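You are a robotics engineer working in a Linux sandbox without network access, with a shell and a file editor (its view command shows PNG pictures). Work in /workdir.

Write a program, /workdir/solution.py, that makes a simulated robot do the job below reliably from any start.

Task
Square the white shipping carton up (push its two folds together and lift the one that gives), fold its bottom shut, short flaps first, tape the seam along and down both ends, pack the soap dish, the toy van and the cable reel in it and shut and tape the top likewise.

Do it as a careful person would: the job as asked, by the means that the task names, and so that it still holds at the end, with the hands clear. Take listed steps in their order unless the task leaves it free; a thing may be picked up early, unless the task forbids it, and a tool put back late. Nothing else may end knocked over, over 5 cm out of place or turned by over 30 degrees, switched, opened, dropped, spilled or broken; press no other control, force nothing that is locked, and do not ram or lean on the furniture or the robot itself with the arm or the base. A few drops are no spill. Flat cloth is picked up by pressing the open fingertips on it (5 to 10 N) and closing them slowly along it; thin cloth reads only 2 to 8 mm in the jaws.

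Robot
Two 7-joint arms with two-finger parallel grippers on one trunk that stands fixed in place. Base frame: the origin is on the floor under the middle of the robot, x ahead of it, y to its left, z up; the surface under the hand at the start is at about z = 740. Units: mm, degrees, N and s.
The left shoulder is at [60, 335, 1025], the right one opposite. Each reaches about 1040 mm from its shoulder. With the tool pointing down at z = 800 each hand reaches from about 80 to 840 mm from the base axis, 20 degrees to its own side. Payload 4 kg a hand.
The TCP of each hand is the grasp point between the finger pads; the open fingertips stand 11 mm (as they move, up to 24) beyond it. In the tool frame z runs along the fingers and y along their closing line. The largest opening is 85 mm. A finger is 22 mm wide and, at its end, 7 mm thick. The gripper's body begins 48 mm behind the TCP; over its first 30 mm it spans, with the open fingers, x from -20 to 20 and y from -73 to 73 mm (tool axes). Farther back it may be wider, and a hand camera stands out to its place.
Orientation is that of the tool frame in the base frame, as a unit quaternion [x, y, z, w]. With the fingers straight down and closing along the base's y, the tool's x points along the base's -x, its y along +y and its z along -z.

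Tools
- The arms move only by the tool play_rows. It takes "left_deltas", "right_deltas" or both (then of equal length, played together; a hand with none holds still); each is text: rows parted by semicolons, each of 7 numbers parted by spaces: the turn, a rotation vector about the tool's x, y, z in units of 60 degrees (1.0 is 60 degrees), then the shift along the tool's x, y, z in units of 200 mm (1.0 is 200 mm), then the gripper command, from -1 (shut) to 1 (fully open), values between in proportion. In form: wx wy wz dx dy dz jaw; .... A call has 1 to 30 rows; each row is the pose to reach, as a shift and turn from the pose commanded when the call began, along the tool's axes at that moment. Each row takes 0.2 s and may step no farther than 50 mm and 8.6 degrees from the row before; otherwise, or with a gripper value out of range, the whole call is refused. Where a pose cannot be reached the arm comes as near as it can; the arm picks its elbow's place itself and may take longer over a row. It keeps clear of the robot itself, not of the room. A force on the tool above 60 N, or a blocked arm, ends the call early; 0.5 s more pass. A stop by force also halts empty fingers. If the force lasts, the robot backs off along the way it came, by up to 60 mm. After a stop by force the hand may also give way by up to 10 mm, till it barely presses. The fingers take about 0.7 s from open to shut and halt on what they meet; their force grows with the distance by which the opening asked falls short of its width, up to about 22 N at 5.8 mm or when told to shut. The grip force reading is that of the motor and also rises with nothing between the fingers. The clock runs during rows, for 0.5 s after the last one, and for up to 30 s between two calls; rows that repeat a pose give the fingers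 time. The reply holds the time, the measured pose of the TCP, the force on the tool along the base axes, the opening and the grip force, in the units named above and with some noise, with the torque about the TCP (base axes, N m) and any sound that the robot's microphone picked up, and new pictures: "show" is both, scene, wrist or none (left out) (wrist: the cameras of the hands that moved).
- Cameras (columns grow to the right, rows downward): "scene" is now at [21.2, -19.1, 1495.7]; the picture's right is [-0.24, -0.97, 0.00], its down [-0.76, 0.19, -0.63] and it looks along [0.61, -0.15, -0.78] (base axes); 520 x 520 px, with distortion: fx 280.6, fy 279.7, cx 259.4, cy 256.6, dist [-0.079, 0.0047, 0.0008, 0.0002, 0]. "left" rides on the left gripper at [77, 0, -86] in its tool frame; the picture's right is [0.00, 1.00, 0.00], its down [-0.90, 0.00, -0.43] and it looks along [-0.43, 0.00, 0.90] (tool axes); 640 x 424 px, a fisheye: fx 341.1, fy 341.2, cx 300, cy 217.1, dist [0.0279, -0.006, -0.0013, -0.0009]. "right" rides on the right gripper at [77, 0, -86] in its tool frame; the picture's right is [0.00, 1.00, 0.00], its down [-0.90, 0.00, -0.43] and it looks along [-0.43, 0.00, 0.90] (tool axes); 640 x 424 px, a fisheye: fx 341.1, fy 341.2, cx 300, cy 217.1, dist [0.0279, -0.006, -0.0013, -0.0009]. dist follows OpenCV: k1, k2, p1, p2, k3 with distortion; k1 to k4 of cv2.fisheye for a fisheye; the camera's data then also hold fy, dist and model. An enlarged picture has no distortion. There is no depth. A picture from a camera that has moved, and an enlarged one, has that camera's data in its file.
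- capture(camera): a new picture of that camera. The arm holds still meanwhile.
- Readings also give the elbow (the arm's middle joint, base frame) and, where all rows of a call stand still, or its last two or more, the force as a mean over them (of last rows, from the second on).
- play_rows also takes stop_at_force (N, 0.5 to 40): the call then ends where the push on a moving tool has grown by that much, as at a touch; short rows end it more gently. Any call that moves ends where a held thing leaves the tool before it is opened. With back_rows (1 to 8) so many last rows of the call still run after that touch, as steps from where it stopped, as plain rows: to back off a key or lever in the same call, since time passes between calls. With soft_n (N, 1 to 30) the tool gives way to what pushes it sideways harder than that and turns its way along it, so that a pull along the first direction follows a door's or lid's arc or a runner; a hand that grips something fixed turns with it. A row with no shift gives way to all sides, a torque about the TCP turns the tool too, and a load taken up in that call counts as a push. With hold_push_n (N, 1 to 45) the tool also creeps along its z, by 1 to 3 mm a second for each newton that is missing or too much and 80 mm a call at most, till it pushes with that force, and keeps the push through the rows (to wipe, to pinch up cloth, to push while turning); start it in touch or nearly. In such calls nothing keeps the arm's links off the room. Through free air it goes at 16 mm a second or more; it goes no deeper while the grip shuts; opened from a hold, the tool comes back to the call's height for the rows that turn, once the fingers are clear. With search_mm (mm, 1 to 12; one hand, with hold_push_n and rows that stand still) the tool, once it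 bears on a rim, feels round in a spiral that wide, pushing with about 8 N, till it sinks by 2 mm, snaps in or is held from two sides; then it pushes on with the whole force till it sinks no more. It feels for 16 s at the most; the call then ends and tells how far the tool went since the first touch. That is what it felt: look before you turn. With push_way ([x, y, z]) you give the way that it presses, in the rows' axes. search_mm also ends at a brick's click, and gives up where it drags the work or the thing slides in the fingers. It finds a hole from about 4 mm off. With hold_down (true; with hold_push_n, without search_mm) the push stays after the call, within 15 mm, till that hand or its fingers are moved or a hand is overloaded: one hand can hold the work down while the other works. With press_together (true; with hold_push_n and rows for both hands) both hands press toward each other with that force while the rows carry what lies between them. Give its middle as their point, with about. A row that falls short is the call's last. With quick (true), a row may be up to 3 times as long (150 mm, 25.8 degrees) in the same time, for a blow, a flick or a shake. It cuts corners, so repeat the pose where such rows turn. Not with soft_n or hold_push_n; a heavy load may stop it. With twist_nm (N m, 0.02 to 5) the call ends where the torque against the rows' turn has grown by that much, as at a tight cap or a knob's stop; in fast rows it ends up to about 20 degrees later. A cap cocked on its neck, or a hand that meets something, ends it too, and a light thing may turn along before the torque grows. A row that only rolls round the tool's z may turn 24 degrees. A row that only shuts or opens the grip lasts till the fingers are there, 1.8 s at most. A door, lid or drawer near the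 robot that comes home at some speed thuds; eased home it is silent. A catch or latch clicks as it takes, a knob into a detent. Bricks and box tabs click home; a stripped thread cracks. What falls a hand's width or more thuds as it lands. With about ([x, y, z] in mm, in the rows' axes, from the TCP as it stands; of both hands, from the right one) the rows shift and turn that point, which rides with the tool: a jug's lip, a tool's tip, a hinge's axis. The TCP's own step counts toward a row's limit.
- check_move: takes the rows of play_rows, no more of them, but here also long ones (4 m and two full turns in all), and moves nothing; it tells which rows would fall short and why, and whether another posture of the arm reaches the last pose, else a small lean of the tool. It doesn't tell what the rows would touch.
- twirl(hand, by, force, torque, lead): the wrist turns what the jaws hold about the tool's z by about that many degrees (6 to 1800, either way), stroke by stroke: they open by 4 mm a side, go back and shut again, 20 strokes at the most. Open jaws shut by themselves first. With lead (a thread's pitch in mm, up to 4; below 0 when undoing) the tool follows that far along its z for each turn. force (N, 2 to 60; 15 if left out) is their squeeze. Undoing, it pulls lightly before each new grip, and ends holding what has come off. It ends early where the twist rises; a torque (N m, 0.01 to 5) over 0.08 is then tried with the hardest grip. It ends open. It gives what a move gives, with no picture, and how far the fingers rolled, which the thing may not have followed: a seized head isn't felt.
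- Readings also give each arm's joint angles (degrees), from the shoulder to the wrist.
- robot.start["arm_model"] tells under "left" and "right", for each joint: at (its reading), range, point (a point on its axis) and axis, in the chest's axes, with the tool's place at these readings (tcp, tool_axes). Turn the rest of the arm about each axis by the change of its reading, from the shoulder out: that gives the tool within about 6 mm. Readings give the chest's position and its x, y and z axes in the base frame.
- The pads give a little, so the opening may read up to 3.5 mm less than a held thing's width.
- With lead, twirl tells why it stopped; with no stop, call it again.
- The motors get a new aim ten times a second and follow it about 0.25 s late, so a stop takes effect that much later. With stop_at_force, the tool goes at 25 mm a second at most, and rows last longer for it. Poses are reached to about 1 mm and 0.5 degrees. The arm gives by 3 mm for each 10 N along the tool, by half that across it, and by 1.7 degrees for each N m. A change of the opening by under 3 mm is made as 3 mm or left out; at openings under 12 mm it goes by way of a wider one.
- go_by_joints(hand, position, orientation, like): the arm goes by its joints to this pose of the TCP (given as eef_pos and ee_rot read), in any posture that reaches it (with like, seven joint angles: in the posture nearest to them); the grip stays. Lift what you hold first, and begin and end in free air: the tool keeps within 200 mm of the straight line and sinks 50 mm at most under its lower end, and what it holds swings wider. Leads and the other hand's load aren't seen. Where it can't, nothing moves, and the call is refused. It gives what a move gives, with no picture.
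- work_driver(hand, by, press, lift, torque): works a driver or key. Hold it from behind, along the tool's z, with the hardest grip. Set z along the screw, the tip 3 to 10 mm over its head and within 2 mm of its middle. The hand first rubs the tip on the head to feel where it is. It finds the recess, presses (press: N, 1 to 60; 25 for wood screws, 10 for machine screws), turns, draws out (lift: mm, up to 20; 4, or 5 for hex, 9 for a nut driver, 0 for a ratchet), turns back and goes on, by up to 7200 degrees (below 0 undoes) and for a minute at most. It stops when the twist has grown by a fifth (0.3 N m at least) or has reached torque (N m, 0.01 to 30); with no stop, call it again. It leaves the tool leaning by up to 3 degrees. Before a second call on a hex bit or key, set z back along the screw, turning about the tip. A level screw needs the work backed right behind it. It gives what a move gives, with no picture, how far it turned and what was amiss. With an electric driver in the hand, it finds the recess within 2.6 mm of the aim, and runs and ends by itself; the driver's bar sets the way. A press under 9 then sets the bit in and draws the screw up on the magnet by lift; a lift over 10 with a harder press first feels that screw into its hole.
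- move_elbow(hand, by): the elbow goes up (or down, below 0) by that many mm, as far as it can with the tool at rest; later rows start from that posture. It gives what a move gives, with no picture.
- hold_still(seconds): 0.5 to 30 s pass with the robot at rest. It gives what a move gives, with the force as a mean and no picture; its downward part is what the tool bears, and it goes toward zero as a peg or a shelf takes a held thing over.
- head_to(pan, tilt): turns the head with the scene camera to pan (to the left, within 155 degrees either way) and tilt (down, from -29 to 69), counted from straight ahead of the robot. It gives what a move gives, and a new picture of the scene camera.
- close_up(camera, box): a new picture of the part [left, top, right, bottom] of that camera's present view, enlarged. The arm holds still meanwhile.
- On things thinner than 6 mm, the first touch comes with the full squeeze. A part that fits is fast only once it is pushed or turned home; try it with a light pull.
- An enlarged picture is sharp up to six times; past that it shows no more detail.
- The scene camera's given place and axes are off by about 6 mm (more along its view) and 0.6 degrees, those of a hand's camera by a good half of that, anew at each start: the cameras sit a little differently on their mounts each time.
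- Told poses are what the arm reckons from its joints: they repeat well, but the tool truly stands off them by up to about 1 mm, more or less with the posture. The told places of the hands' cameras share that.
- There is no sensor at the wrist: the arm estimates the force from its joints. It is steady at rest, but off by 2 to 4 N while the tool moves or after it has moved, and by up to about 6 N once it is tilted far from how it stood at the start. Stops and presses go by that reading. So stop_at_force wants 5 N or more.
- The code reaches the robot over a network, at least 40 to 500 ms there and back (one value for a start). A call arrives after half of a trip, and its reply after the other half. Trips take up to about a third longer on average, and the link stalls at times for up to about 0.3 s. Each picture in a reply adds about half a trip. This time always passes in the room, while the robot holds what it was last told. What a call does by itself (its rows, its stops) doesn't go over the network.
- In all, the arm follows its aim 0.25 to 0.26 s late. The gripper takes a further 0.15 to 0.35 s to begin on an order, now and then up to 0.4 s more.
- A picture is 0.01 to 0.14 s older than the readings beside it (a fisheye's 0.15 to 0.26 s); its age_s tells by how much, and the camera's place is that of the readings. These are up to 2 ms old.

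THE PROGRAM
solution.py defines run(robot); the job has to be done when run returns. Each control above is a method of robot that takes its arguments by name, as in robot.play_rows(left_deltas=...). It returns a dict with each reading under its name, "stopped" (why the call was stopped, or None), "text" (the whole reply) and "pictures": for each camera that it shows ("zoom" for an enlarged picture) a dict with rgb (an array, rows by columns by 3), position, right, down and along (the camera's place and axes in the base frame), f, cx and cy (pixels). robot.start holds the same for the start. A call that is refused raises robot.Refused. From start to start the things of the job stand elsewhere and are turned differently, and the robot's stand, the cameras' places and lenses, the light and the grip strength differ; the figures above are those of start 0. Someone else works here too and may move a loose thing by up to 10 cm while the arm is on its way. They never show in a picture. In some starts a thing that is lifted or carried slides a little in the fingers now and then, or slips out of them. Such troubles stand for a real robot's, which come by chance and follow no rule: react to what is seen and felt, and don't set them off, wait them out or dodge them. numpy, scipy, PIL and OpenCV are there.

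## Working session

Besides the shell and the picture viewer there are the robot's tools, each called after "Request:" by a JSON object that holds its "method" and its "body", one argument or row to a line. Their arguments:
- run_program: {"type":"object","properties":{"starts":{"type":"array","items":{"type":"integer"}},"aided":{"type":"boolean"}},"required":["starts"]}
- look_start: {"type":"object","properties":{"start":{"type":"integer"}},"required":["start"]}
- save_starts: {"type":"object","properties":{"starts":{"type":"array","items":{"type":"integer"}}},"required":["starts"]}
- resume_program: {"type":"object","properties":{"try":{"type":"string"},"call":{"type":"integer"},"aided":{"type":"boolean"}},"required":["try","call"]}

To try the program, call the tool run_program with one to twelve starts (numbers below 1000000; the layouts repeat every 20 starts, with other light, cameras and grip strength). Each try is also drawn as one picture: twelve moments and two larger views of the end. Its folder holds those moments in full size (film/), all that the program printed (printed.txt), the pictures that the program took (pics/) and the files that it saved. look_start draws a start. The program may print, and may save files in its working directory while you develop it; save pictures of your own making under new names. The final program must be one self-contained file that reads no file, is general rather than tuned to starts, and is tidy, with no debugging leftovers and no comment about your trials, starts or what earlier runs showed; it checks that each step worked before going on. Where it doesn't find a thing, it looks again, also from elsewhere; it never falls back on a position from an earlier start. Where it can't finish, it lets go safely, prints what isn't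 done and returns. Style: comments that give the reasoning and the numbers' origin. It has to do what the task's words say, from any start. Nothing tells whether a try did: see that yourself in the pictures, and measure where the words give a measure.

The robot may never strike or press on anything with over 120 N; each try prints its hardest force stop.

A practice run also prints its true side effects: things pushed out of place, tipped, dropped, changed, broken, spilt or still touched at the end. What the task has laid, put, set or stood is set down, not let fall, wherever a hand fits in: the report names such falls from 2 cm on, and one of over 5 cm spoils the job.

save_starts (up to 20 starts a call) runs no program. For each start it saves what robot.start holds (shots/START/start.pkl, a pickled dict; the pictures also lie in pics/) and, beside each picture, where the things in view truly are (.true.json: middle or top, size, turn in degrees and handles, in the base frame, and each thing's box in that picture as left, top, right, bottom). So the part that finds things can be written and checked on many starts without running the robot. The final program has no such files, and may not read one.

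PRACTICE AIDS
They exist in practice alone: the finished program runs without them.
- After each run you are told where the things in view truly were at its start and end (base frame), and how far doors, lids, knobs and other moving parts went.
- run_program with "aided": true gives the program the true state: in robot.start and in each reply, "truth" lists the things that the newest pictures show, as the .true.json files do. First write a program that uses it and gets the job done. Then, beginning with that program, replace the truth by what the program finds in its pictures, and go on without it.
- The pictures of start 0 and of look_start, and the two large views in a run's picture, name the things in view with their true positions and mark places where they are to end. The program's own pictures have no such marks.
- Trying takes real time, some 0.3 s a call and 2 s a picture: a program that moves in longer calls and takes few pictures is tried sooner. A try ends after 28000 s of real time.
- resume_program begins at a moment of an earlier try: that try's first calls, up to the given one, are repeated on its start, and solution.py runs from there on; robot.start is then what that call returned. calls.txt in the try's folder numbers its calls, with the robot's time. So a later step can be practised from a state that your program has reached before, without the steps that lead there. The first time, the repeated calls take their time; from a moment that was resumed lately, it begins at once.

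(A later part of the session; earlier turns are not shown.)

```bash
cd /workdir; cat src/h_pack.py src/i_job.py; cat dev/hooks.py dev/build.sh dev/sub.py
```

```text
# ---------------------------------------------------------------- packing

FLOOR = 7       # the inside of the shut bottom, above the table

# For each of the goods: its width in the jaws, the fingertips' height above its foot, the
# hand's tilt toward its camera, where it is lowered (along and across the carton), the
# camera's heading there (from the carton's), and how far along it ends.
Packing = namedtuple("Packing", "width tips tilt spot camera end")
# The hand's linkage is 136 mm wide, so upright it stays within 30 mm of the middle. The van
# pushes the dish on toward one end, and the reel gets to the other in a leaning hand. The
# van, the tallest, ends in the middle, where the short flaps don't dip.
PACKING = {DISH: Packing(54, 4, 0, (-28, -16), 90, -28),
           VAN: Packing(39, 7, 0, (28, -16), 90, 0),
           REEL: Packing(48, 6, 15, (60, 10), 205, 60)}


class Packer:
    """The right hand takes the goods from their board into the open carton."""

    def __init__(self, hands, scene, carton):
        self.hands, self.scene, self.carton = hands, scene, carton

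    @staticmethod
    def holding(thing, foot, camera, opening):
        """The pose that holds a thing with the middle of its foot at a point."""
        how = PACKING[thing]
        axes = leaning(heading(camera), how.tilt, heading(camera))
        return {"right": Pose(foot + Z * (how.tips + fingertip(how.width)), axes, opening)}

    def grasp_poses(self, thing, place, height):
        """Of the two ways round, the one that turns the camera away from the carton."""
        foot = table_frame(place)[0] + Z * (BOARD + height)
        away = heading_of(foot - self.carton.frame()[0])
        cameras = [away] if thing is REEL else [away + wrap(place[2] - away, 180) + half for half in (0, 180)]
        reached = [camera_side("right", foot, camera) for camera in cameras]
        camera = next((c for c, r in zip(cameras, reached) if abs(c - r) < 10), reached[0])
        return self.holding(thing, foot, camera, PACKING[thing].width + 18)

    def pick(self, thing, place):
        hands, width = self.hands, PACKING[thing].width
        place = self.scene.approach(thing, place, lambda place: self.grasp_poses(thing, place, 140))
        hands.go(self.grasp_poses(thing, place, 140), self.grasp_poses(thing, place, 45))
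        blocked = hands.go(self.grasp_poses(thing, place, 0), stop_at_force=10)
        if blocked or not -9 < hands.grip("right", 0) - width < 4:
            hands.grip("right", width + 18)
            raise Trouble(f"the {thing.name} was not caught")
        hands.laden.add("right")

    def set_down(self, thing):
        hands, how = self.hands, PACKING[thing]

        def at(u, height, opening=0):
            origin, along, across = table_frame(self.carton.place)
            foot = origin + along * u + across * how.spot[1] + Z * (FLOOR + height)
            return self.holding(thing, foot, self.carton.place[2] + how.camera, opening)

        hands.go(80, {"right": moved(hands.aim["right"], 50 * Z)})
        hands.travel(at(how.spot[0], 190))
        hands.go(120, at(how.spot[0], 45))
        hands.go(at(how.spot[0], 3), at(how.end, 3), at(how.end, -15), stop_at_force=7)
        hands.laden.discard("right")
        hands.grip("right", how.width + 10)
        hands.go(40, {"right": moved(hands.aim["right"], 30 * Z)}, 150, at(how.end, 190, how.width + 10))

    def pack(self, thing, place):
        self.pick(thing, place)
        self.set_down(thing)


# ---------------------------------------------------------------- the job

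class Job:
    def __init__(self, robot):
        self.hands = Hands(robot)
        self.scene = Scene(self.hands)
        self.carton = Carton(self.hands, self.scene)
        self.gun = TapeGun(self.hands, self.scene, self.carton)
        self.packer = Packer(self.hands, self.scene, self.carton)
        self.turning_place = self.taping_place = self.fold_offset = self.goods = None

    def survey(self):
        """Finds the things, and bare table to work on."""
        flat = self.carton.place = self.scene.find(self.carton.shape, vec(420, 150, 90, 2))
        view, = views = self.hands.look("scene")
        self.gun.home = self.seen_or_found(views, GUN, vec(460, 420, 0))
        self.goods = {thing: self.seen_or_found(views, thing, vec(500, -250, 0)) for thing in PACKING}
        # Turning needs the wrists 260 mm from the shoulders, and the carton square to them.
        spot = free_spot(view, flat, (455, 105), (455, 465), range(55, 136, 10), (80, 130, 150))
        self.turning_place = np.append(spot, 90)
        # For taping it stands aslant. Straighter, the gun's handle would meet the right arm;
        # more aslant, the left wrist would meet its shoulder. The gun needs room behind.
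        spot = free_spot(view, flat, (410, 60), range(390, 451, 10), range(40, 131, 10), (100, 190, 120))
        self.taping_place = np.append(spot, np.interp(spot[1], (60, 130), (42, 49)))
        # The board may lie close to the right fold; the finger goes where there is room.
        origin, along, across = table_frame(flat)
        beside = origin + block(range(-295, -254, 5), range(-25, 26, 5), (0,)) @ [along, across, Z]
        self.fold_offset = min((0, 20, -20, 40, -40), key=lambda offset: clutter(
            view, flat, beside[None] + across * offset).sum())

    def seen_or_found(self, views, thing, guess):
        place = locate(views, thing, guess, 280)
        return self.scene.find(thing, guess) if place is None else place

    def steps(self):
        carton, lying = self.carton, Tube.centre
        shut_and_tape = [("fold the short flaps", carton.fold_short_flaps),
                         ("move it to the taping place", lambda: carton.shift(self.taping_place)),
                         ("fold the long flaps", carton.shut_long_flaps),
                         ("tape the seam", self.gun.tape)]
        return [("find the things", self.survey),
                ("square the carton", lambda: carton.square(self.fold_offset)),
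                ("move it to the turning place", lambda: carton.shift(self.turning_place)),
                ("stand it bottom up", lambda: carton.turn((lying, OPEN), (-38, 52), Box(OPEN, 0, 0))),
                *((f"{name} (bottom)", step) for name, step in shut_and_tape),
                ("move it back", lambda: carton.shift(self.turning_place)),
                ("turn it over", lambda: carton.turn((OPEN, lying, SHUT), (52, -38), Box(SHUT, 0, 0))),
                ("spread the top flaps", carton.spread_long_flaps),
                ("make room", lambda: self.hands.park("left")),
                *((f"pack the {thing.name}", lambda thing=thing: self.packer.pack(thing, self.goods[thing]))
                  for thing in PACKING),
                *((f"{name} (top)", step) for name, step in shut_and_tape),
                ("take the hands away", lambda: self.hands.park(*HANDS))]


def run(robot):
    job = Job(robot)
    steps = job.steps()
    for number, (name, step) in enumerate(steps):
        try:
            step()
        except Trouble as trouble:
            print(f"Stopped: {trouble}. Not done: {'; '.join(n for n, _ in steps[number:])}.")
            return
    print("The carton is packed, and shut and taped at both ends.")


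# ================= DEV HOOKS =================
import pickle, base64, time, traceback
np.set_printoptions(precision=1, suppress=True, linewidth=200)
LOG = open('log.txt', 'a')
TRUTH = {}
def log(*a):
    print(*a, file=LOG); LOG.flush()
def say(*a):
    print(*a); log(*a)
def f0(v): return '[' + ' '.join('%.0f' % x for x in v) + ']'
def f1(v): return '[' + ' '.join('%.1f' % x for x in v) + ']'
_call = Hands.call
NCALL = [0]; PICS = []; HH = []
def call(self, control, **a):
    if not HH: HH.append(self)
    r = _call(self, control, **a); NCALL[0] += 1
    t = r.get('truth')
    if t:
        for th in (t['things'] if isinstance(t, dict) else t): TRUTH[th['name'].replace('white shipping carton ', '')] = th
    extra = [l for l in r['text'].split('\n') if not l.startswith(('time', 'left_', 'right_', 'chest', 'head')) and 'joints allow' not in l and 'stops so far' not in l and 'picture' not in l]
    if extra and control != 'capture': log('   TEXT', NCALL[0], ' / '.join(extra)[:260])
    if control == 'capture': PICS.append(r['pictures'][a['camera']])
    return r
Hands.call = call
_go = Hands.go
def go(self, *s, **o):
    import sys
    who = sys._getframe(1).f_code.co_name
    try: return _go(self, *s, **o)
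    finally:
        used = [h for h in HANDS if any(h in x for x in s if isinstance(x, dict))]
        log(NCALL[0], 't%.0f' % self.readings['time'], who, *('| %s p%s e%s F%s M%s w%.0f q%s' % (h[0].upper(), f0(self.read(h, 'eef_pos')), f1(self.held_back(h)), f1(self.read(h, 'force')), f1(self.read(h, 'moment')), self.read(h, 'grip_width'), f0(self.read(h, 'joint angles'))) for h in used))
Hands.go = go
def true_place(thing):
    if isinstance(thing, HeldGun):
        t = TRUTH.get('blue tape gun'); log('  GUN', t and {k: t[k] for k in ('centre', 'yaw', 'tilt', 'handles') if k in t}, 'model centre', f1(thing.points(vec(0, 0, 0), 38)), f1(thing.points(vec(0, 0, 0), 0))); return None
    if thing.name == 'carton':
        i = TRUTH.get('inside')
        if not i: return None
        yaw = i['yaw'] + 180; top = vec(*i['top'])
        if isinstance(thing, Tube):
            return vec(*(top + 45 * heading(yaw - 90))[:2], wrap(yaw), TRUTH.get('left wall', {}).get('now', 0))
        yaw = wrap(yaw - 70, 180) + 70; th = TRUTH.get('left wall', {}).get('now', 90)
        return vec(*(top - 72 * cos_sin(th)[0] * heading(yaw))[:2], yaw)
    t = TRUTH.get('blue tape gun' if thing is GUN else thing.name)
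    return vec(*t['centre'][:2], t['yaw']) if t else None
_locate = locate; NLOC = [0]
def locate(views, thing, guess, reach):
    place, share = refine(views, thing, search(views, thing, guess, reach)); t = true_place(thing); NLOC[0] += 1
    log('  LOC', NLOC[0], thing.name, len(views), 'guess', f0(guess), 'seen', f1(place), '%.2f' % share, *(('true', f1(t), 'err', f1(place[:len(t)] - t[:len(place)])) if t is not None else ()))
    pickle.dump(dict(pics=[v.camera for v in views], thing=(type(thing).__name__, thing.name, {k: v for k, v in vars(thing).items() if k in ('centre', 'short', 'long')}), guess=guess, reach=reach, true=t, truth=dict(TRUTH)), open('loc%03d.pkl' % NLOC[0], 'wb'))
    return place if share > thing.enough else None
def state(job):
    c = job.carton; s = c.shape
    return dict(aim={h: tuple(p) for h, p in job.hands.aim.items()}, laden=job.hands.laden, place=c.place, shape=None if isinstance(s, Tube) else (s.centre, s.short, s.long), home=job.gun.home, W=job.turning_place, T=job.taping_place, off=job.fold_offset, goods=job.goods and {t.name: p for t, p in job.goods.items()})
def restore(job, d):
    job.hands.aim = {h: Pose(*p) for h, p in d['aim'].items()}; job.hands.laden = d['laden']; job.carton.place = d['place']
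    job.carton.shape = Tube() if d['shape'] is None else Box(*d['shape']); job.gun.home = d['home']; job.turning_place = d['W']; job.taping_place = d['T']; job.fold_offset = d['off']
    job.goods = {t: d['goods'][t.name] for t in PACKING}
def summary(job):
    TRUTH.clear(); job.hands.call('capture', camera='scene'); o = ''
    for k, t in sorted(TRUTH.items()):
        if 'now' in t and abs(t['now']) > 3 and k not in ('right wall', 'back wall'): o += '%s=%.0f ' % (''.join(w[0] for w in k.split()), t['now'])
    t = true_place(job.carton.shape)
    if t is not None and job.carton.place is not None: o += 'err' + f0(job.carton.place[:3] - t[:3])
    return o
def run(robot):
    job = Job(robot); steps = job.steps(); first = 0
    if RESUME:
        first, d = pickle.loads(base64.b64decode(RESUME)); restore(job, d)
    if CUSTOM: steps = CUSTOM(job, steps)
    for number, (name, step) in enumerate(steps):
        if number < first: continue
        if number >= STOP: break
        log('==', number, name)
        try: step()
        except Exception as trouble:
            say('FAIL', number, name, type(trouble).__name__, str(trouble)[:200]); log(traceback.format_exc())
            if not isinstance(trouble, Trouble): print(traceback.format_exc()[-600:])
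            log(summary(job)); return
        s = summary(job); log('-- done', number, 'call', NCALL[0], 't%.0f' % job.hands.readings['time'], s)
        pickle.dump((number + 1, state(job), job.hands.readings['time']), open('state%02d.pkl' % (number + 1), 'wb'))
    say('END t%.0f' % job.hands.readings['time'])
RESUME = None; STOP = 99; CUSTOM = None
#!/bin/bash
# build.sh [final] | build.sh [extra python lines...]
cd /workdir; cat src/?_*.py > /tmp/final.py
if [ "$1" = final ]; then cp /tmp/final.py solution.py; else cat /tmp/final.py dev/hooks.py > solution.py; for l in "$@"; do if [ -f "$l" ]; then cat "$l"; else echo "$l"; fi >> solution.py; done; fi
python3 -m py_compile solution.py && wc -l /tmp/final.py
def sub(f,*pairs):
    import glob
    p=glob.glob('/workdir/src/'+f+'*')[0]; s=open(p).read()
    for a,b in zip(pairs[::2],pairs[1::2]):
        assert s.count(a)>=1,(f,a); s=s.replace(a,b)
    open(p,'w').write(s)
```

```bash
cd /workdir; cat /tmp/t1.py; ls runs/040_start17 | head -80; grep -n "FAIL\|-- done" runs/040_start*/log.txt | cut -c1-220 | tail -70
```

```text
import pickle,glob,numpy as np,cv2,re
exec(''.join(open(f).read() for f in sorted(glob.glob('/workdir/src/[abc]_*.py'))))
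np.set_printoptions(precision=2,suppress=True,linewidth=200)
for s in (0,2,6,12,17):
    log=open(f'runs/040_start{s}/log.txt').read()
    n=int(re.search(r'== 8.*?LOC (\d+)',log,re.S)[1]); d=pickle.load(open(f'runs/040_start{s}/loc{n:03d}.pkl','rb'))
    box=Box(OPEN,90,90); V=[View(p) for p in d['pics']]
    both,sh=refine(V,box,d['guess']); one,sh1=refine(V[:1],box,both)
    def warm(v):
        rgb=cv2.GaussianBlur(np.asarray(v.camera['rgb'],np.float32),(0,0),.7); r,g,b=np.log(rgb+8).transpose(2,0,1); w=(g-b)+(r-g)/2
        return w-np.median(w[v.maps['wood']])
    for v in V: v.maps['w']=warm(v)
    out=[]
    for pl in (d['true'],both,one):
        o,u,a=table_frame(pl); zs=np.arange(0,-90,-1.)
        P=o+u*103.5+np.array([-10,0,10])[None,:,None]*a+(175+zs[:,None,None])*Z
        w=V[0].sample('w',P).mean(1); out.append(zs[np.where(w>0.1)[0][-1]])
    o,u,a=table_frame(both); P=o+np.arange(-90,91,20)[:,None,None]*u+np.array([-12,0,12])[None,:,None]*a+175*Z
    print(s,'end',out,'tape %.2f card %.2f'%(w[25],w[80]),both-d['true'],one-d['true'],'top R',V[1].sample('w',P).max(1))
calls.txt
film
film.png
loc001.pkl
loc002.pkl
loc003.pkl
loc004.pkl
loc005.pkl
loc006.pkl
loc007.pkl
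loc008.pkl
loc009.pkl
loc010.pkl
loc011.pkl
loc012.pkl
loc013.pkl
loc014.pkl
loc015.pkl
loc016.pkl
loc017.pkl
loc018.pkl
loc019.pkl
loc020.pkl
loc021.pkl
loc022.pkl
loc023.pkl
loc024.pkl
loc025.pkl
loc026.pkl
loc027.pkl
loc028.pkl
loc029.pkl
loc030.pkl
loc031.pkl
loc032.pkl
loc033.pkl
log.txt
pics
printed.txt
solution.py
state01.pkl
state02.pkl
state03.pkl
state04.pkl
state05.pkl
state06.pkl
state07.pkl
state08.pkl
state09.pkl
state10.pkl
state11.pkl
state12.pkl
state13.pkl
state14.pkl
state15.pkl
state16.pkl
runs/040_start0/log.txt:26:-- done 1 call 28 t67 lw=92 
runs/040_start0/log.txt:33:-- done 2 call 36 t81 lw=89 
runs/040_start0/log.txt:42:-- done 3 call 46 t101 lw=90 err[-1 0 0]
runs/040_start0/log.txt:48:-- done 4 call 54 t128 lbf=90 lw=90 rbf=88 err[-1 1 0]
runs/040_start0/log.txt:55:-- done 5 call 62 t145 lbf=90 lw=89 rbf=88 err[-1 0 0]
runs/040_start0/log.txt:64:-- done 6 call 73 t171 bbf=52 fbf=52 lbf=90 lw=87 rbf=89 
runs/040_start0/log.txt:149:-- done 7 call 149 t312 bbf=90 fbf=90 lbf=90 lw=87 rbf=90 err[4 3 -0]
runs/040_start0/log.txt:156:-- done 8 call 158 t331 bbf=90 fbf=90 lbf=90 lw=87 rbf=90 err[-1 -1 0]
runs/040_start0/log.txt:169:-- done 9 call 172 t362 bbf=90 fbf=90 lbf=90 lw=87 rbf=90 
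runs/040_start0/log.txt:175:-- done 10 call 180 t378 bbf=90 btf=-21 fbf=90 ftf=-9 lbf=90 lw=87 rbf=90 err[-60 -1 1]
runs/040_start0/log.txt:179:FAIL 11 make room Trouble left hand out of reach, approached as far as the arm can: row 1 (row 1: joint 1 at its end (1 is at the shoulder); short by 11.0 mm and 1.0 degrees)
runs/040_start12/log.txt:8:-- done 0 call 7 t10 err[-1 8 -0]
runs/040_start12/log.txt:26:-- done 1 call 29 t69 lw=92 
runs/040_start12/log.txt:33:-- done 2 call 37 t85 lw=88 
runs/040_start12/log.txt:42:-- done 3 call 47 t107 lw=89 err[0 -0 0]
runs/040_start12/log.txt:48:-- done 4 call 55 t134 lbf=88 lw=89 rbf=91 err[-0 -1 -1]
runs/040_start12/log.txt:55:-- done 5 call 63 t152 lbf=88 lw=87 rbf=90 err[0 2 -1]
runs/040_start12/log.txt:64:-- done 6 call 74 t178 bbf=52 fbf=52 lbf=89 lw=87 rbf=90 
runs/040_start12/log.txt:151:-- done 7 call 148 t324 bbf=90 fbf=90 lbf=90 lw=87 rbf=90 err[-5 -4 -1]
runs/040_start12/log.txt:158:-- done 8 call 156 t340 bbf=90 fbf=90 lbf=90 lw=87 rbf=90 err[-1 0 -1]
runs/040_start12/log.txt:171:-- done 9 call 170 t372 fbf=90 lbf=90 lw=87 rbf=90 
runs/040_start12/log.txt:177:-- done 10 call 178 t388 bbf=90 btf=-21 fbf=90 ftf=-9 lbf=90 lw=87 rbf=90 err[-58 -2 0]
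runs/040_start12/log.txt:181:FAIL 11 make room Trouble left hand out of reach, approached as far as the arm can: row 2 (row 2: joint 1, 6 at its end (1 is at the shoulder); short by 19.0 mm and 0.0 degrees)
runs/040_start13/log.txt:8:-- done 0 call 7 t9 err[-8 -5 1]
runs/040_start13/log.txt:25:-- done 1 call 27 t65 lw=92 
runs/040_start13/log.txt:32:-- done 2 call 35 t78 lw=90 
runs/040_start13/log.txt:41:-- done 3 call 45 t98 lw=89 err[-1 -1 -1]
runs/040_start13/log.txt:47:-- done 4 call 53 t125 lbf=91 lw=89 rbf=92 err[-1 -0 -1]
runs/040_start13/log.txt:54:-- done 5 call 61 t141 lbf=91 lw=87 rbf=92 err[-0 0 -1]
runs/040_start13/log.txt:63:-- done 6 call 72 t167 bbf=52 fbf=52 lbf=91 lw=87 rbf=92 
runs/040_start13/log.txt:90:FAIL 7 tape the seam (bottom) Trouble left hand out of reach, approached as far as the arm can: row 1 (row 1: the arm would meet the other arm; short by 4.0 mm and 1.0 degrees)
runs/040_start17/log.txt:8:-- done 0 call 7 t9 err[-1 3 0]
runs/040_start17/log.txt:25:-- done 1 call 27 t65 lw=92 
runs/040_start17/log.txt:32:-- done 2 call 35 t78 lw=88 
runs/040_start17/log.txt:41:-- done 3 call 45 t100 lw=90 err[0 -0 0]
runs/040_start17/log.txt:47:-- done 4 call 53 t127 lbf=90 lw=89 rbf=89 err[0 -0 0]
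runs/040_start17/log.txt:54:-- done 5 call 61 t143 lbf=90 lw=91 rbf=89 err[1 0 1]
runs/040_start17/log.txt:63:-- done 6 call 72 t168 bbf=52 fbf=52 lbf=90 lw=88 rbf=89 
runs/040_start17/log.txt:144:-- done 7 call 141 t301 bbf=90 fbf=90 lbf=90 lw=88 rbf=90 err[1 -0 -1]
runs/040_start17/log.txt:151:-- done 8 call 149 t316 bbf=90 fbf=90 lbf=90 lw=88 rbf=90 err[2 1 -1]
runs/040_start17/log.txt:164:-- done 9 call 163 t347 bbf=90 fbf=90 lbf=90 lw=88 rbf=90 
runs/040_start17/log.txt:170:-- done 10 call 171 t363 btf=-38 fbf=90 ftf=-38 lbf=90 lw=88 rbf=90 err[-27 2 0]
runs/040_start17/log.txt:173:-- done 11 call 173 t368 bbf=90 btf=-38 fbf=90 ftf=-38 lbf=90 lw=88 rbf=90 err[-27 2 0]
runs/040_start17/log.txt:187:-- done 12 call 188 t393 bbf=90 btf=-38 fbf=90 ftf=-38 lbf=90 lw=88 rbf=90 err[-14 3 1]
runs/040_start17/log.txt:201:-- done 13 call 203 t426 bbf=90 btf=-38 fbf=90 ftf=-38 lbf=90 lw=88 rbf=90 err[-9 3 0]
runs/040_start17/log.txt:216:-- done 14 call 221 t460 bbf=90 btf=-38 fbf=90 ftf=-38 lbf=90 lw=88 rbf=90 err[-4 1 -3]
runs/040_start17/log.txt:222:-- done 15 call 229 t484 bbf=90 btf=-38 fbf=90 ftf=-38 lbf=90 ltf=90 lw=88 rbf=90 rtf=88 err[-4 1 -3]
runs/040_start17/log.txt:244:FAIL 16 move it to the taping place (top) Trouble the carton does not stay in one place
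runs/040_start2/log.txt:8:-- done 0 call 7 t11 err[3 20 -0]
runs/040_start2/log.txt:25:-- done 1 call 27 t72 lw=92 
runs/040_start2/log.txt:32:-- done 2 call 35 t89 lw=89 
runs/040_start2/log.txt:41:-- done 3 call 45 t112 lw=88 err[-0 -0 -1]
runs/040_start2/log.txt:47:-- done 4 call 53 t140 lbf=89 lw=88 rbf=91 err[-0 -0 -1]
runs/040_start2/log.txt:54:-- done 5 call 61 t158 lbf=89 lw=87 rbf=91 err[-0 1 -1]
runs/040_start2/log.txt:63:-- done 6 call 72 t186 bbf=51 fbf=52 lbf=89 lw=87 rbf=91 
runs/040_start2/log.txt:152:-- done 7 call 153 t346 bbf=90 fbf=90 lbf=90 lw=87 rbf=91 err[3 3 0]
runs/040_start2/log.txt:159:-- done 8 call 161 t365 bbf=90 fbf=90 lbf=90 lw=87 rbf=91 err[-1 1 0]
runs/040_start2/log.txt:172:-- done 9 call 175 t399 bbf=90 fbf=90 lbf=90 lw=87 rbf=90 
runs/040_start2/log.txt:176:FAIL 10 spread the top flaps Trouble left hand out of reach, approached as far as the arm can: row 19 (row 19: joint 1 at its end (1 is at the shoulder); short by 3.0 mm and 1.0 degrees)
runs/040_start6/log.txt:8:-- done 0 call 7 t10 err[1 -3 0]
runs/040_start6/log.txt:25:-- done 1 call 27 t68 
runs/040_start6/log.txt:32:-- done 2 call 35 t83 lw=89 err[3 -1 1]
runs/040_start6/log.txt:41:-- done 3 call 45 t107 lw=90 err[0 1 0]
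runs/040_start6/log.txt:47:-- done 4 call 53 t135 lbf=89 lw=89 rbf=89 err[-1 -0 0]
runs/040_start6/log.txt:54:-- done 5 call 61 t152 lbf=89 lw=89 rbf=89 err[0 0 0]
runs/040_start6/log.txt:63:-- done 6 call 72 t178 bbf=52 fbf=52 lbf=89 lw=87 rbf=89 
runs/040_start6/log.txt:146:-- done 7 call 144 t319 bbf=90 fbf=90 lbf=90 lw=87 rbf=90 err[-0 3 -0]
runs/040_start6/log.txt:153:-- done 8 call 152 t336 bbf=90 fbf=90 lbf=90 lw=87 rbf=90 err[-2 1 -1]
runs/040_start6/log.txt:166:-- done 9 call 166 t368 bbf=90 fbf=90 lbf=90 lw=87 rbf=90 
runs/040_start6/log.txt:170:FAIL 10 spread the top flaps Trouble left hand out of reach, approached as far as the arm can: row 19 (row 19: joint 1 at its end (1 is at the shoulder); short by 4.0 mm and 2.0 degrees)
```

```bash
cd /workdir; sed -n '/== 7 /,/-- done 7/p' runs/040_start17/log.txt | cut -c1-230
```

```text
== 7 tape the seam (bottom)
73 t172 travel | R p[401 -330 1099] e[1.1 -0.3 -0.7] F[-0.6 0.6 0.2] M[-0.0 -0.1 0.1] w0 q[20 3 22 93 -1 83 2]
74 t174 travel | L p[412 522 961] e[0.6 0.6 -0.6] F[-0.9 -1.1 -0.7] M[0.1 -0.1 0.0] w85 q[-24 17 6 102 -2 60 -142]
  LOC 13 tape gun 1 guess [453 533 -7] seen [453.0 529.4 -7.7] 1.00 true [451.0 530.0 -8.0] err [2.0 -0.6 0.3]
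77 t177 fetch | L p[412 518 816] e[1.0 -0.0 -0.8] F[-1.3 -0.5 0.2] M[0.1 -0.2 0.0] w55 q[-24 31 6 114 -6 35 -138]
78 t180 fetch | L p[412 518 771] e[1.0 0.1 -0.9] F[-1.9 -0.6 0.2] M[0.2 -0.3 -0.1] w55 q[-26 37 4 116 -6 27 -138]
79 t182 grip | L p[412 518 771] e[0.9 0.1 -0.7] F[-1.4 0.2 -0.3] M[-0.1 -0.3 0.0] w22 q[-26 37 4 116 -6 27 -138]
81 t185 fetch | L p[412 518 922] e[0.7 0.6 -0.3] F[-1.1 -0.4 -5.4] M[0.1 0.2 -0.1] w22 q[-24 20 6 106 -3 54 -141]
82 t189 travel | L p[378 120 1149] e[-2.0 -0.3 -0.6] F[-1.3 -0.5 -3.7] M[0.3 -0.1 0.1] w22 q[14 11 -25 77 5 94 -143]
83 t190 travel | R p[401 -330 1099] e[1.2 -0.2 -0.7] F[-1.3 1.4 0.5] M[-0.2 -0.1 -0.0] w0 q[20 4 22 93 -1 83 2]
  GUN {'centre': [404.0, 89.0, 1147.0], 'yaw': -75.0, 'tilt': 0, 'handles': [[363.0, 175.0, 1147.0]]} model centre [407.8 81.8 1121.9] [406.8 85.8 1147.0]
  LOC 14 tape gun 1 guess [0 0 20 0] seen [8.1 5.3 0.3 -9.0] 0.90
87 t196 travel | R p[439 4 1224] e[0.4 0.1 -0.8] F[-0.7 1.2 1.1] M[-0.3 0.1 -0.0] w0 q[36 22 23 55 -39 102 -99]
   TEXT 88 stopped in row 8 (right hand): the force on the tool changed by as much as was asked; the commanded pose now lies on the row's line, as far along as the tool got
88 t202 seat | R p[439 5 1108] e[0.0 0.0 0.0] F[0.8 1.3 0.4] M[-0.1 0.3 0.2] w0 q[38 21 21 78 -38 83 -88]
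89 t203 seat | R p[448 -32 1158] e[-0.1 -1.1 -0.0] F[0.0 1.2 -0.2] M[-0.1 0.3 0.1] w0 q[34 19 22 71 -37 92 -89]
90 t204 travel | L p[380 120 1150] e[0.0 -0.5 0.0] F[0.1 -0.1 -4.3] M[0.3 0.0 -0.0] w22 q[14 11 -25 76 4 94 -143]
91 t207 travel | R p[398 -331 1099] e[-1.6 -0.9 -0.7] F[-0.9 2.6 0.2] M[-0.4 0.0 -0.0] w0 q[19 3 21 94 -1 84 2]
  GUN {'centre': [407.0, 84.0, 1121.0], 'yaw': -75.0, 'tilt': 39, 'handles': [[372.0, 150.0, 1180.0]]} model centre [407.8 81.8 1121.9] [406.8 85.8 1147.0]
  LOC 15 tape gun 1 guess [0 0 20 0] seen [11.1 3.1 38.8 -10.2] 0.87
95 t215 travel | L p[279 -38 1162] e[-0.3 -0.4 0.3] F[-1.8 -0.7 -4.1] M[0.2 -0.2 0.2] w22 q[24 -16 -44 115 28 34 -42]
96 t220 travel | R p[456 160 1056] e[-0.5 0.3 -0.2] F[-1.6 1.3 -1.0] M[-0.3 -0.2 0.0] w85 q[44 54 -38 25 31 106 -13]
  LOC 16 carton 1 guess [410 110 47] seen [414.8 105.0 48.4] 0.90 true [412.4 105.1 49.0] err [2.4 -0.1 -0.6]
99 t224 hold_down | R p[460 156 931] e[0.2 -0.1 10.3] F[-5.0 -0.5 16.5] M[-0.3 -0.4 0.2] w62 q[36 54 -39 50 31 83 -18]
100 t227 lay_strip | L p[285 -49 1050] e[-0.4 -0.7 0.3] F[-1.2 -0.7 -3.4] M[0.1 -0.3 0.2] w22 q[-21 -18 -87 128 52 16 -72]
101 t228 roll | L p[298 -35 1051] e[-0.8 -1.4 -0.2] F[-3.3 -3.5 -3.2] M[-0.1 -0.1 0.2] w22 q[-18 -16 -81 130 54 14 -72]
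102 t229 roll | L p[299 -33 1051] e[-0.4 -1.2 -0.1] F[-4.2 -2.9 -3.5] M[-0.3 -0.1 0.2] w22 q[-17 -16 -79 130 54 13 -72]
   TEXT 103 heard: rip
103 t230 roll | L p[300 -33 1052] e[-1.4 -2.6 0.3] F[-4.3 -4.5 -3.2] M[-0.3 0.1 0.2] w22 q[-17 -16 -79 130 54 13 -72]
   TEXT 104 heard: rip
104 t231 roll | L p[301 -31 1071] e[-1.6 -2.1 -0.7] F[-5.5 -4.5 -5.2] M[-0.5 0.1 0.2] w22 q[-4 -13 -69 128 52 18 -67]
   TEXT 105 heard: rip
105 t232 roll | L p[301 -31 1089] e[-1.6 -2.1 -1.6] F[-4.3 -5.1 -3.9] M[-0.3 0.3 0.3] w22 q[5 -12 -61 126 46 22 -61]
106 t236 lay_strip | L p[290 -43 1112] e[0.1 -0.3 0.8] F[-2.1 -2.4 -2.8] M[0.3 -0.3 0.2] w22 q[-5 -10 -80 119 53 38 -64]
107 t237 roll | L p[285 -49 1100] e[0.2 -0.4 0.2] F[-1.3 -2.3 -3.7] M[0.3 -0.3 0.3] w22 q[-13 -12 -88 120 53 36 -66]
108 t238 roll | L p[285 -49 1098] e[-0.0 -0.8 -0.1] F[-2.5 -2.3 -4.2] M[0.3 -0.4 0.3] w22 q[-13 -12 -88 120 54 36 -66]
109 t238 roll | L p[285 -48 1097] e[-0.3 -0.0 -0.3] F[-1.6 -2.7 -3.5] M[0.3 -0.3 0.4] w22 q[-13 -12 -88 120 54 36 -66]
110 t239 roll | L p[286 -47 1096] e[0.4 -0.1 0.5] F[-2.1 -2.3 -2.6] M[0.3 -0.3 0.4] w22 q[-14 -12 -88 120 54 35 -66]
111 t240 roll | L p[286 -47 1096] e[-0.5 -0.0 1.2] F[-1.4 -2.2 -0.7] M[0.3 -0.3 0.2] w22 q[-14 -12 -88 121 54 35 -66]
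   TEXT 112 heard: rip
112 t241 roll | L p[286 -47 1095] e[-0.6 -0.4 1.8] F[-1.7 -2.1 0.3] M[0.4 -0.6 0.2] w22 q[-14 -13 -89 121 54 35 -66]
   TEXT 113 heard: rip
113 t242 roll | L p[299 -32 1094] e[-1.0 -0.6 2.4] F[-2.2 -2.7 4.4] M[0.7 -0.7 0.3] w22 q[-9 -11 -82 123 58 34 -68]
   TEXT 114 heard: rip
114 t244 roll | L p[313 -16 1094] e[-0.8 0.4 2.1] F[-3.0 -3.0 3.4] M[0.5 -0.8 0.2] w22 q[-2 -11 -72 125 58 31 -66]
   TEXT 115 heard: rip
115 t245 roll | L p[326 -1 1094] e[-0.9 0.2 2.3] F[-2.8 -2.5 3.3] M[0.6 -0.7 0.3] w22 q[2 -12 -64 127 57 28 -62]
116 t248 lay_strip | R p[468 -38 991] e[-1.3 -0.6 -0.0] F[-0.6 1.3 -0.8] M[-0.1 0.0 0.0] w70 q[10 36 -45 78 25 77 -7]
   TEXT 117 heard: rip
117 t251 roll | L p[362 39 1109] e[0.0 0.5 1.8] F[-2.2 -0.9 1.0] M[0.4 -0.7 0.2] w22 q[28 -14 -22 128 33 18 -32]
   TEXT 118 heard: rip, rip
118 t254 roll | L p[404 85 1119] e[-0.2 -0.3 1.9] F[-2.4 -2.5 4.8] M[0.4 -0.4 0.4] w22 q[66 -18 29 128 5 17 3]
   TEXT 119 heard: rip
119 t257 roll | L p[446 132 1120] e[0.1 -0.8 2.7] F[-2.5 -2.1 4.5] M[0.0 -0.2 0.3] w22 q[90 -28 62 123 -2 23 17]
   TEXT 120 heard: rip
120 t259 roll | L p[487 178 1112] e[-0.3 -1.1 3.0] F[-2.9 -1.4 5.6] M[-0.5 -0.2 0.3] w22 q[101 -40 79 116 -3 32 21]
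   TEXT 121 heard: rip
121 t262 roll | L p[526 222 1094] e[-0.6 -1.2 2.8] F[-2.9 -0.2 7.0] M[-0.7 0.2 0.4] w22 q[107 -52 88 107 -3 40 22]
122 t264 lay_strip | R p[368 53 991] e[-0.7 0.2 -0.2] F[-2.1 3.0 0.6] M[-0.5 -0.2 -0.0] w70 q[25 34 -45 80 25 76 -23]
123 t266 hold_down | R p[367 53 931] e[-1.3 0.3 10.3] F[-7.2 -2.3 19.7] M[-0.6 -0.3 0.0] w62 q[26 37 -43 86 27 67 -26]
   TEXT 124 heard: rip
124 t268 roll | L p[542 242 1090] e[-1.6 -1.1 2.6] F[-1.5 -0.7 6.1] M[-0.7 0.3 0.1] w22 q[108 -55 91 103 -2 44 23]
125 t271 lay_strip | L p[583 286 1052] e[-0.6 -0.8 -0.4] F[-1.9 0.2 -3.0] M[0.3 -0.6 0.3] w22 q[112 -64 97 93 -1 52 24]
126 t272 roll | L p[578 282 1057] e[0.1 0.4 -0.1] F[-1.5 0.5 -4.2] M[0.4 -0.8 0.4] w22 q[111 -64 96 94 -1 51 23]
127 t273 roll | L p[578 280 1057] e[0.5 0.4 -0.3] F[-0.1 0.3 -4.9] M[0.4 -0.9 0.4] w22 q[111 -64 96 94 -1 51 23]
   TEXT 128 heard: rip
128 t274 roll | L p[577 279 1057] e[0.9 0.9 -0.4] F[0.3 1.1 -4.7] M[0.5 -1.0 0.4] w22 q[111 -63 96 95 -1 50 23]
   TEXT 129 heard: rip
129 t275 roll | L p[576 279 1039] e[1.5 1.9 0.3] F[1.1 2.2 -3.1] M[0.8 -1.1 0.3] w22 q[111 -65 97 96 0 49 24]
   TEXT 130 heard: rip
130 t277 roll | L p[576 279 1020] e[1.1 1.9 0.2] F[1.3 2.0 -3.2] M[0.7 -0.9 0.4] w22 q[111 -66 98 97 1 47 26]
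   TEXT 131 heard: snap
131 t278 lay_strip | L p[562 264 1032] e[0.5 1.3 -0.4] F[1.5 2.2 -5.4] M[0.6 -1.0 0.2] w22 q[110 -61 96 103 3 42 26]
132 t280 lay_strip | L p[559 259 1174] e[0.1 -0.9 -0.5] F[-1.5 -0.9 -5.7] M[0.1 -0.6 0.3] w22 q[105 -44 84 93 2 52 22]
133 t281 lay_strip | R p[368 52 1011] e[0.1 -0.5 0.1] F[-1.9 1.9 -0.8] M[-0.2 -0.3 -0.1] w70 q[25 33 -46 78 24 79 -22]
134 t284 travel | R p[399 -330 1100] e[-1.3 -0.4 0.0] F[-1.6 1.5 0.6] M[-0.1 -0.1 -0.0] w70 q[-27 5 -29 92 2 84 -2]
136 t292 travel | L p[458 511 910] e[-0.1 -0.6 -0.7] F[-0.7 -1.1 -3.6] M[0.2 0.1 -0.1] w22 q[133 -28 152 101 15 55 -159]
137 t297 put_back | L p[411 517 774] e[-0.3 -0.7 1.6] F[-0.6 -1.5 2.7] M[0.4 -0.5 0.1] w22 q[135 -38 161 117 25 28 -164]
138 t299 grip | L p[411 517 774] e[-0.2 -0.7 1.7] F[-1.6 -1.6 -0.4] M[0.3 -0.3 0.0] w55 q[135 -38 161 117 25 28 -164]
140 t301 put_back | L p[411 517 893] e[0.3 -0.7 0.6] F[-0.8 -0.2 -0.5] M[0.1 -0.1 -0.1] w55 q[129 -25 154 110 15 49 -155]
-- done 7 call 141 t301 bbf=90 fbf=90 lbf=90 lw=88 rbf=90 err[1 -0 -1]
```

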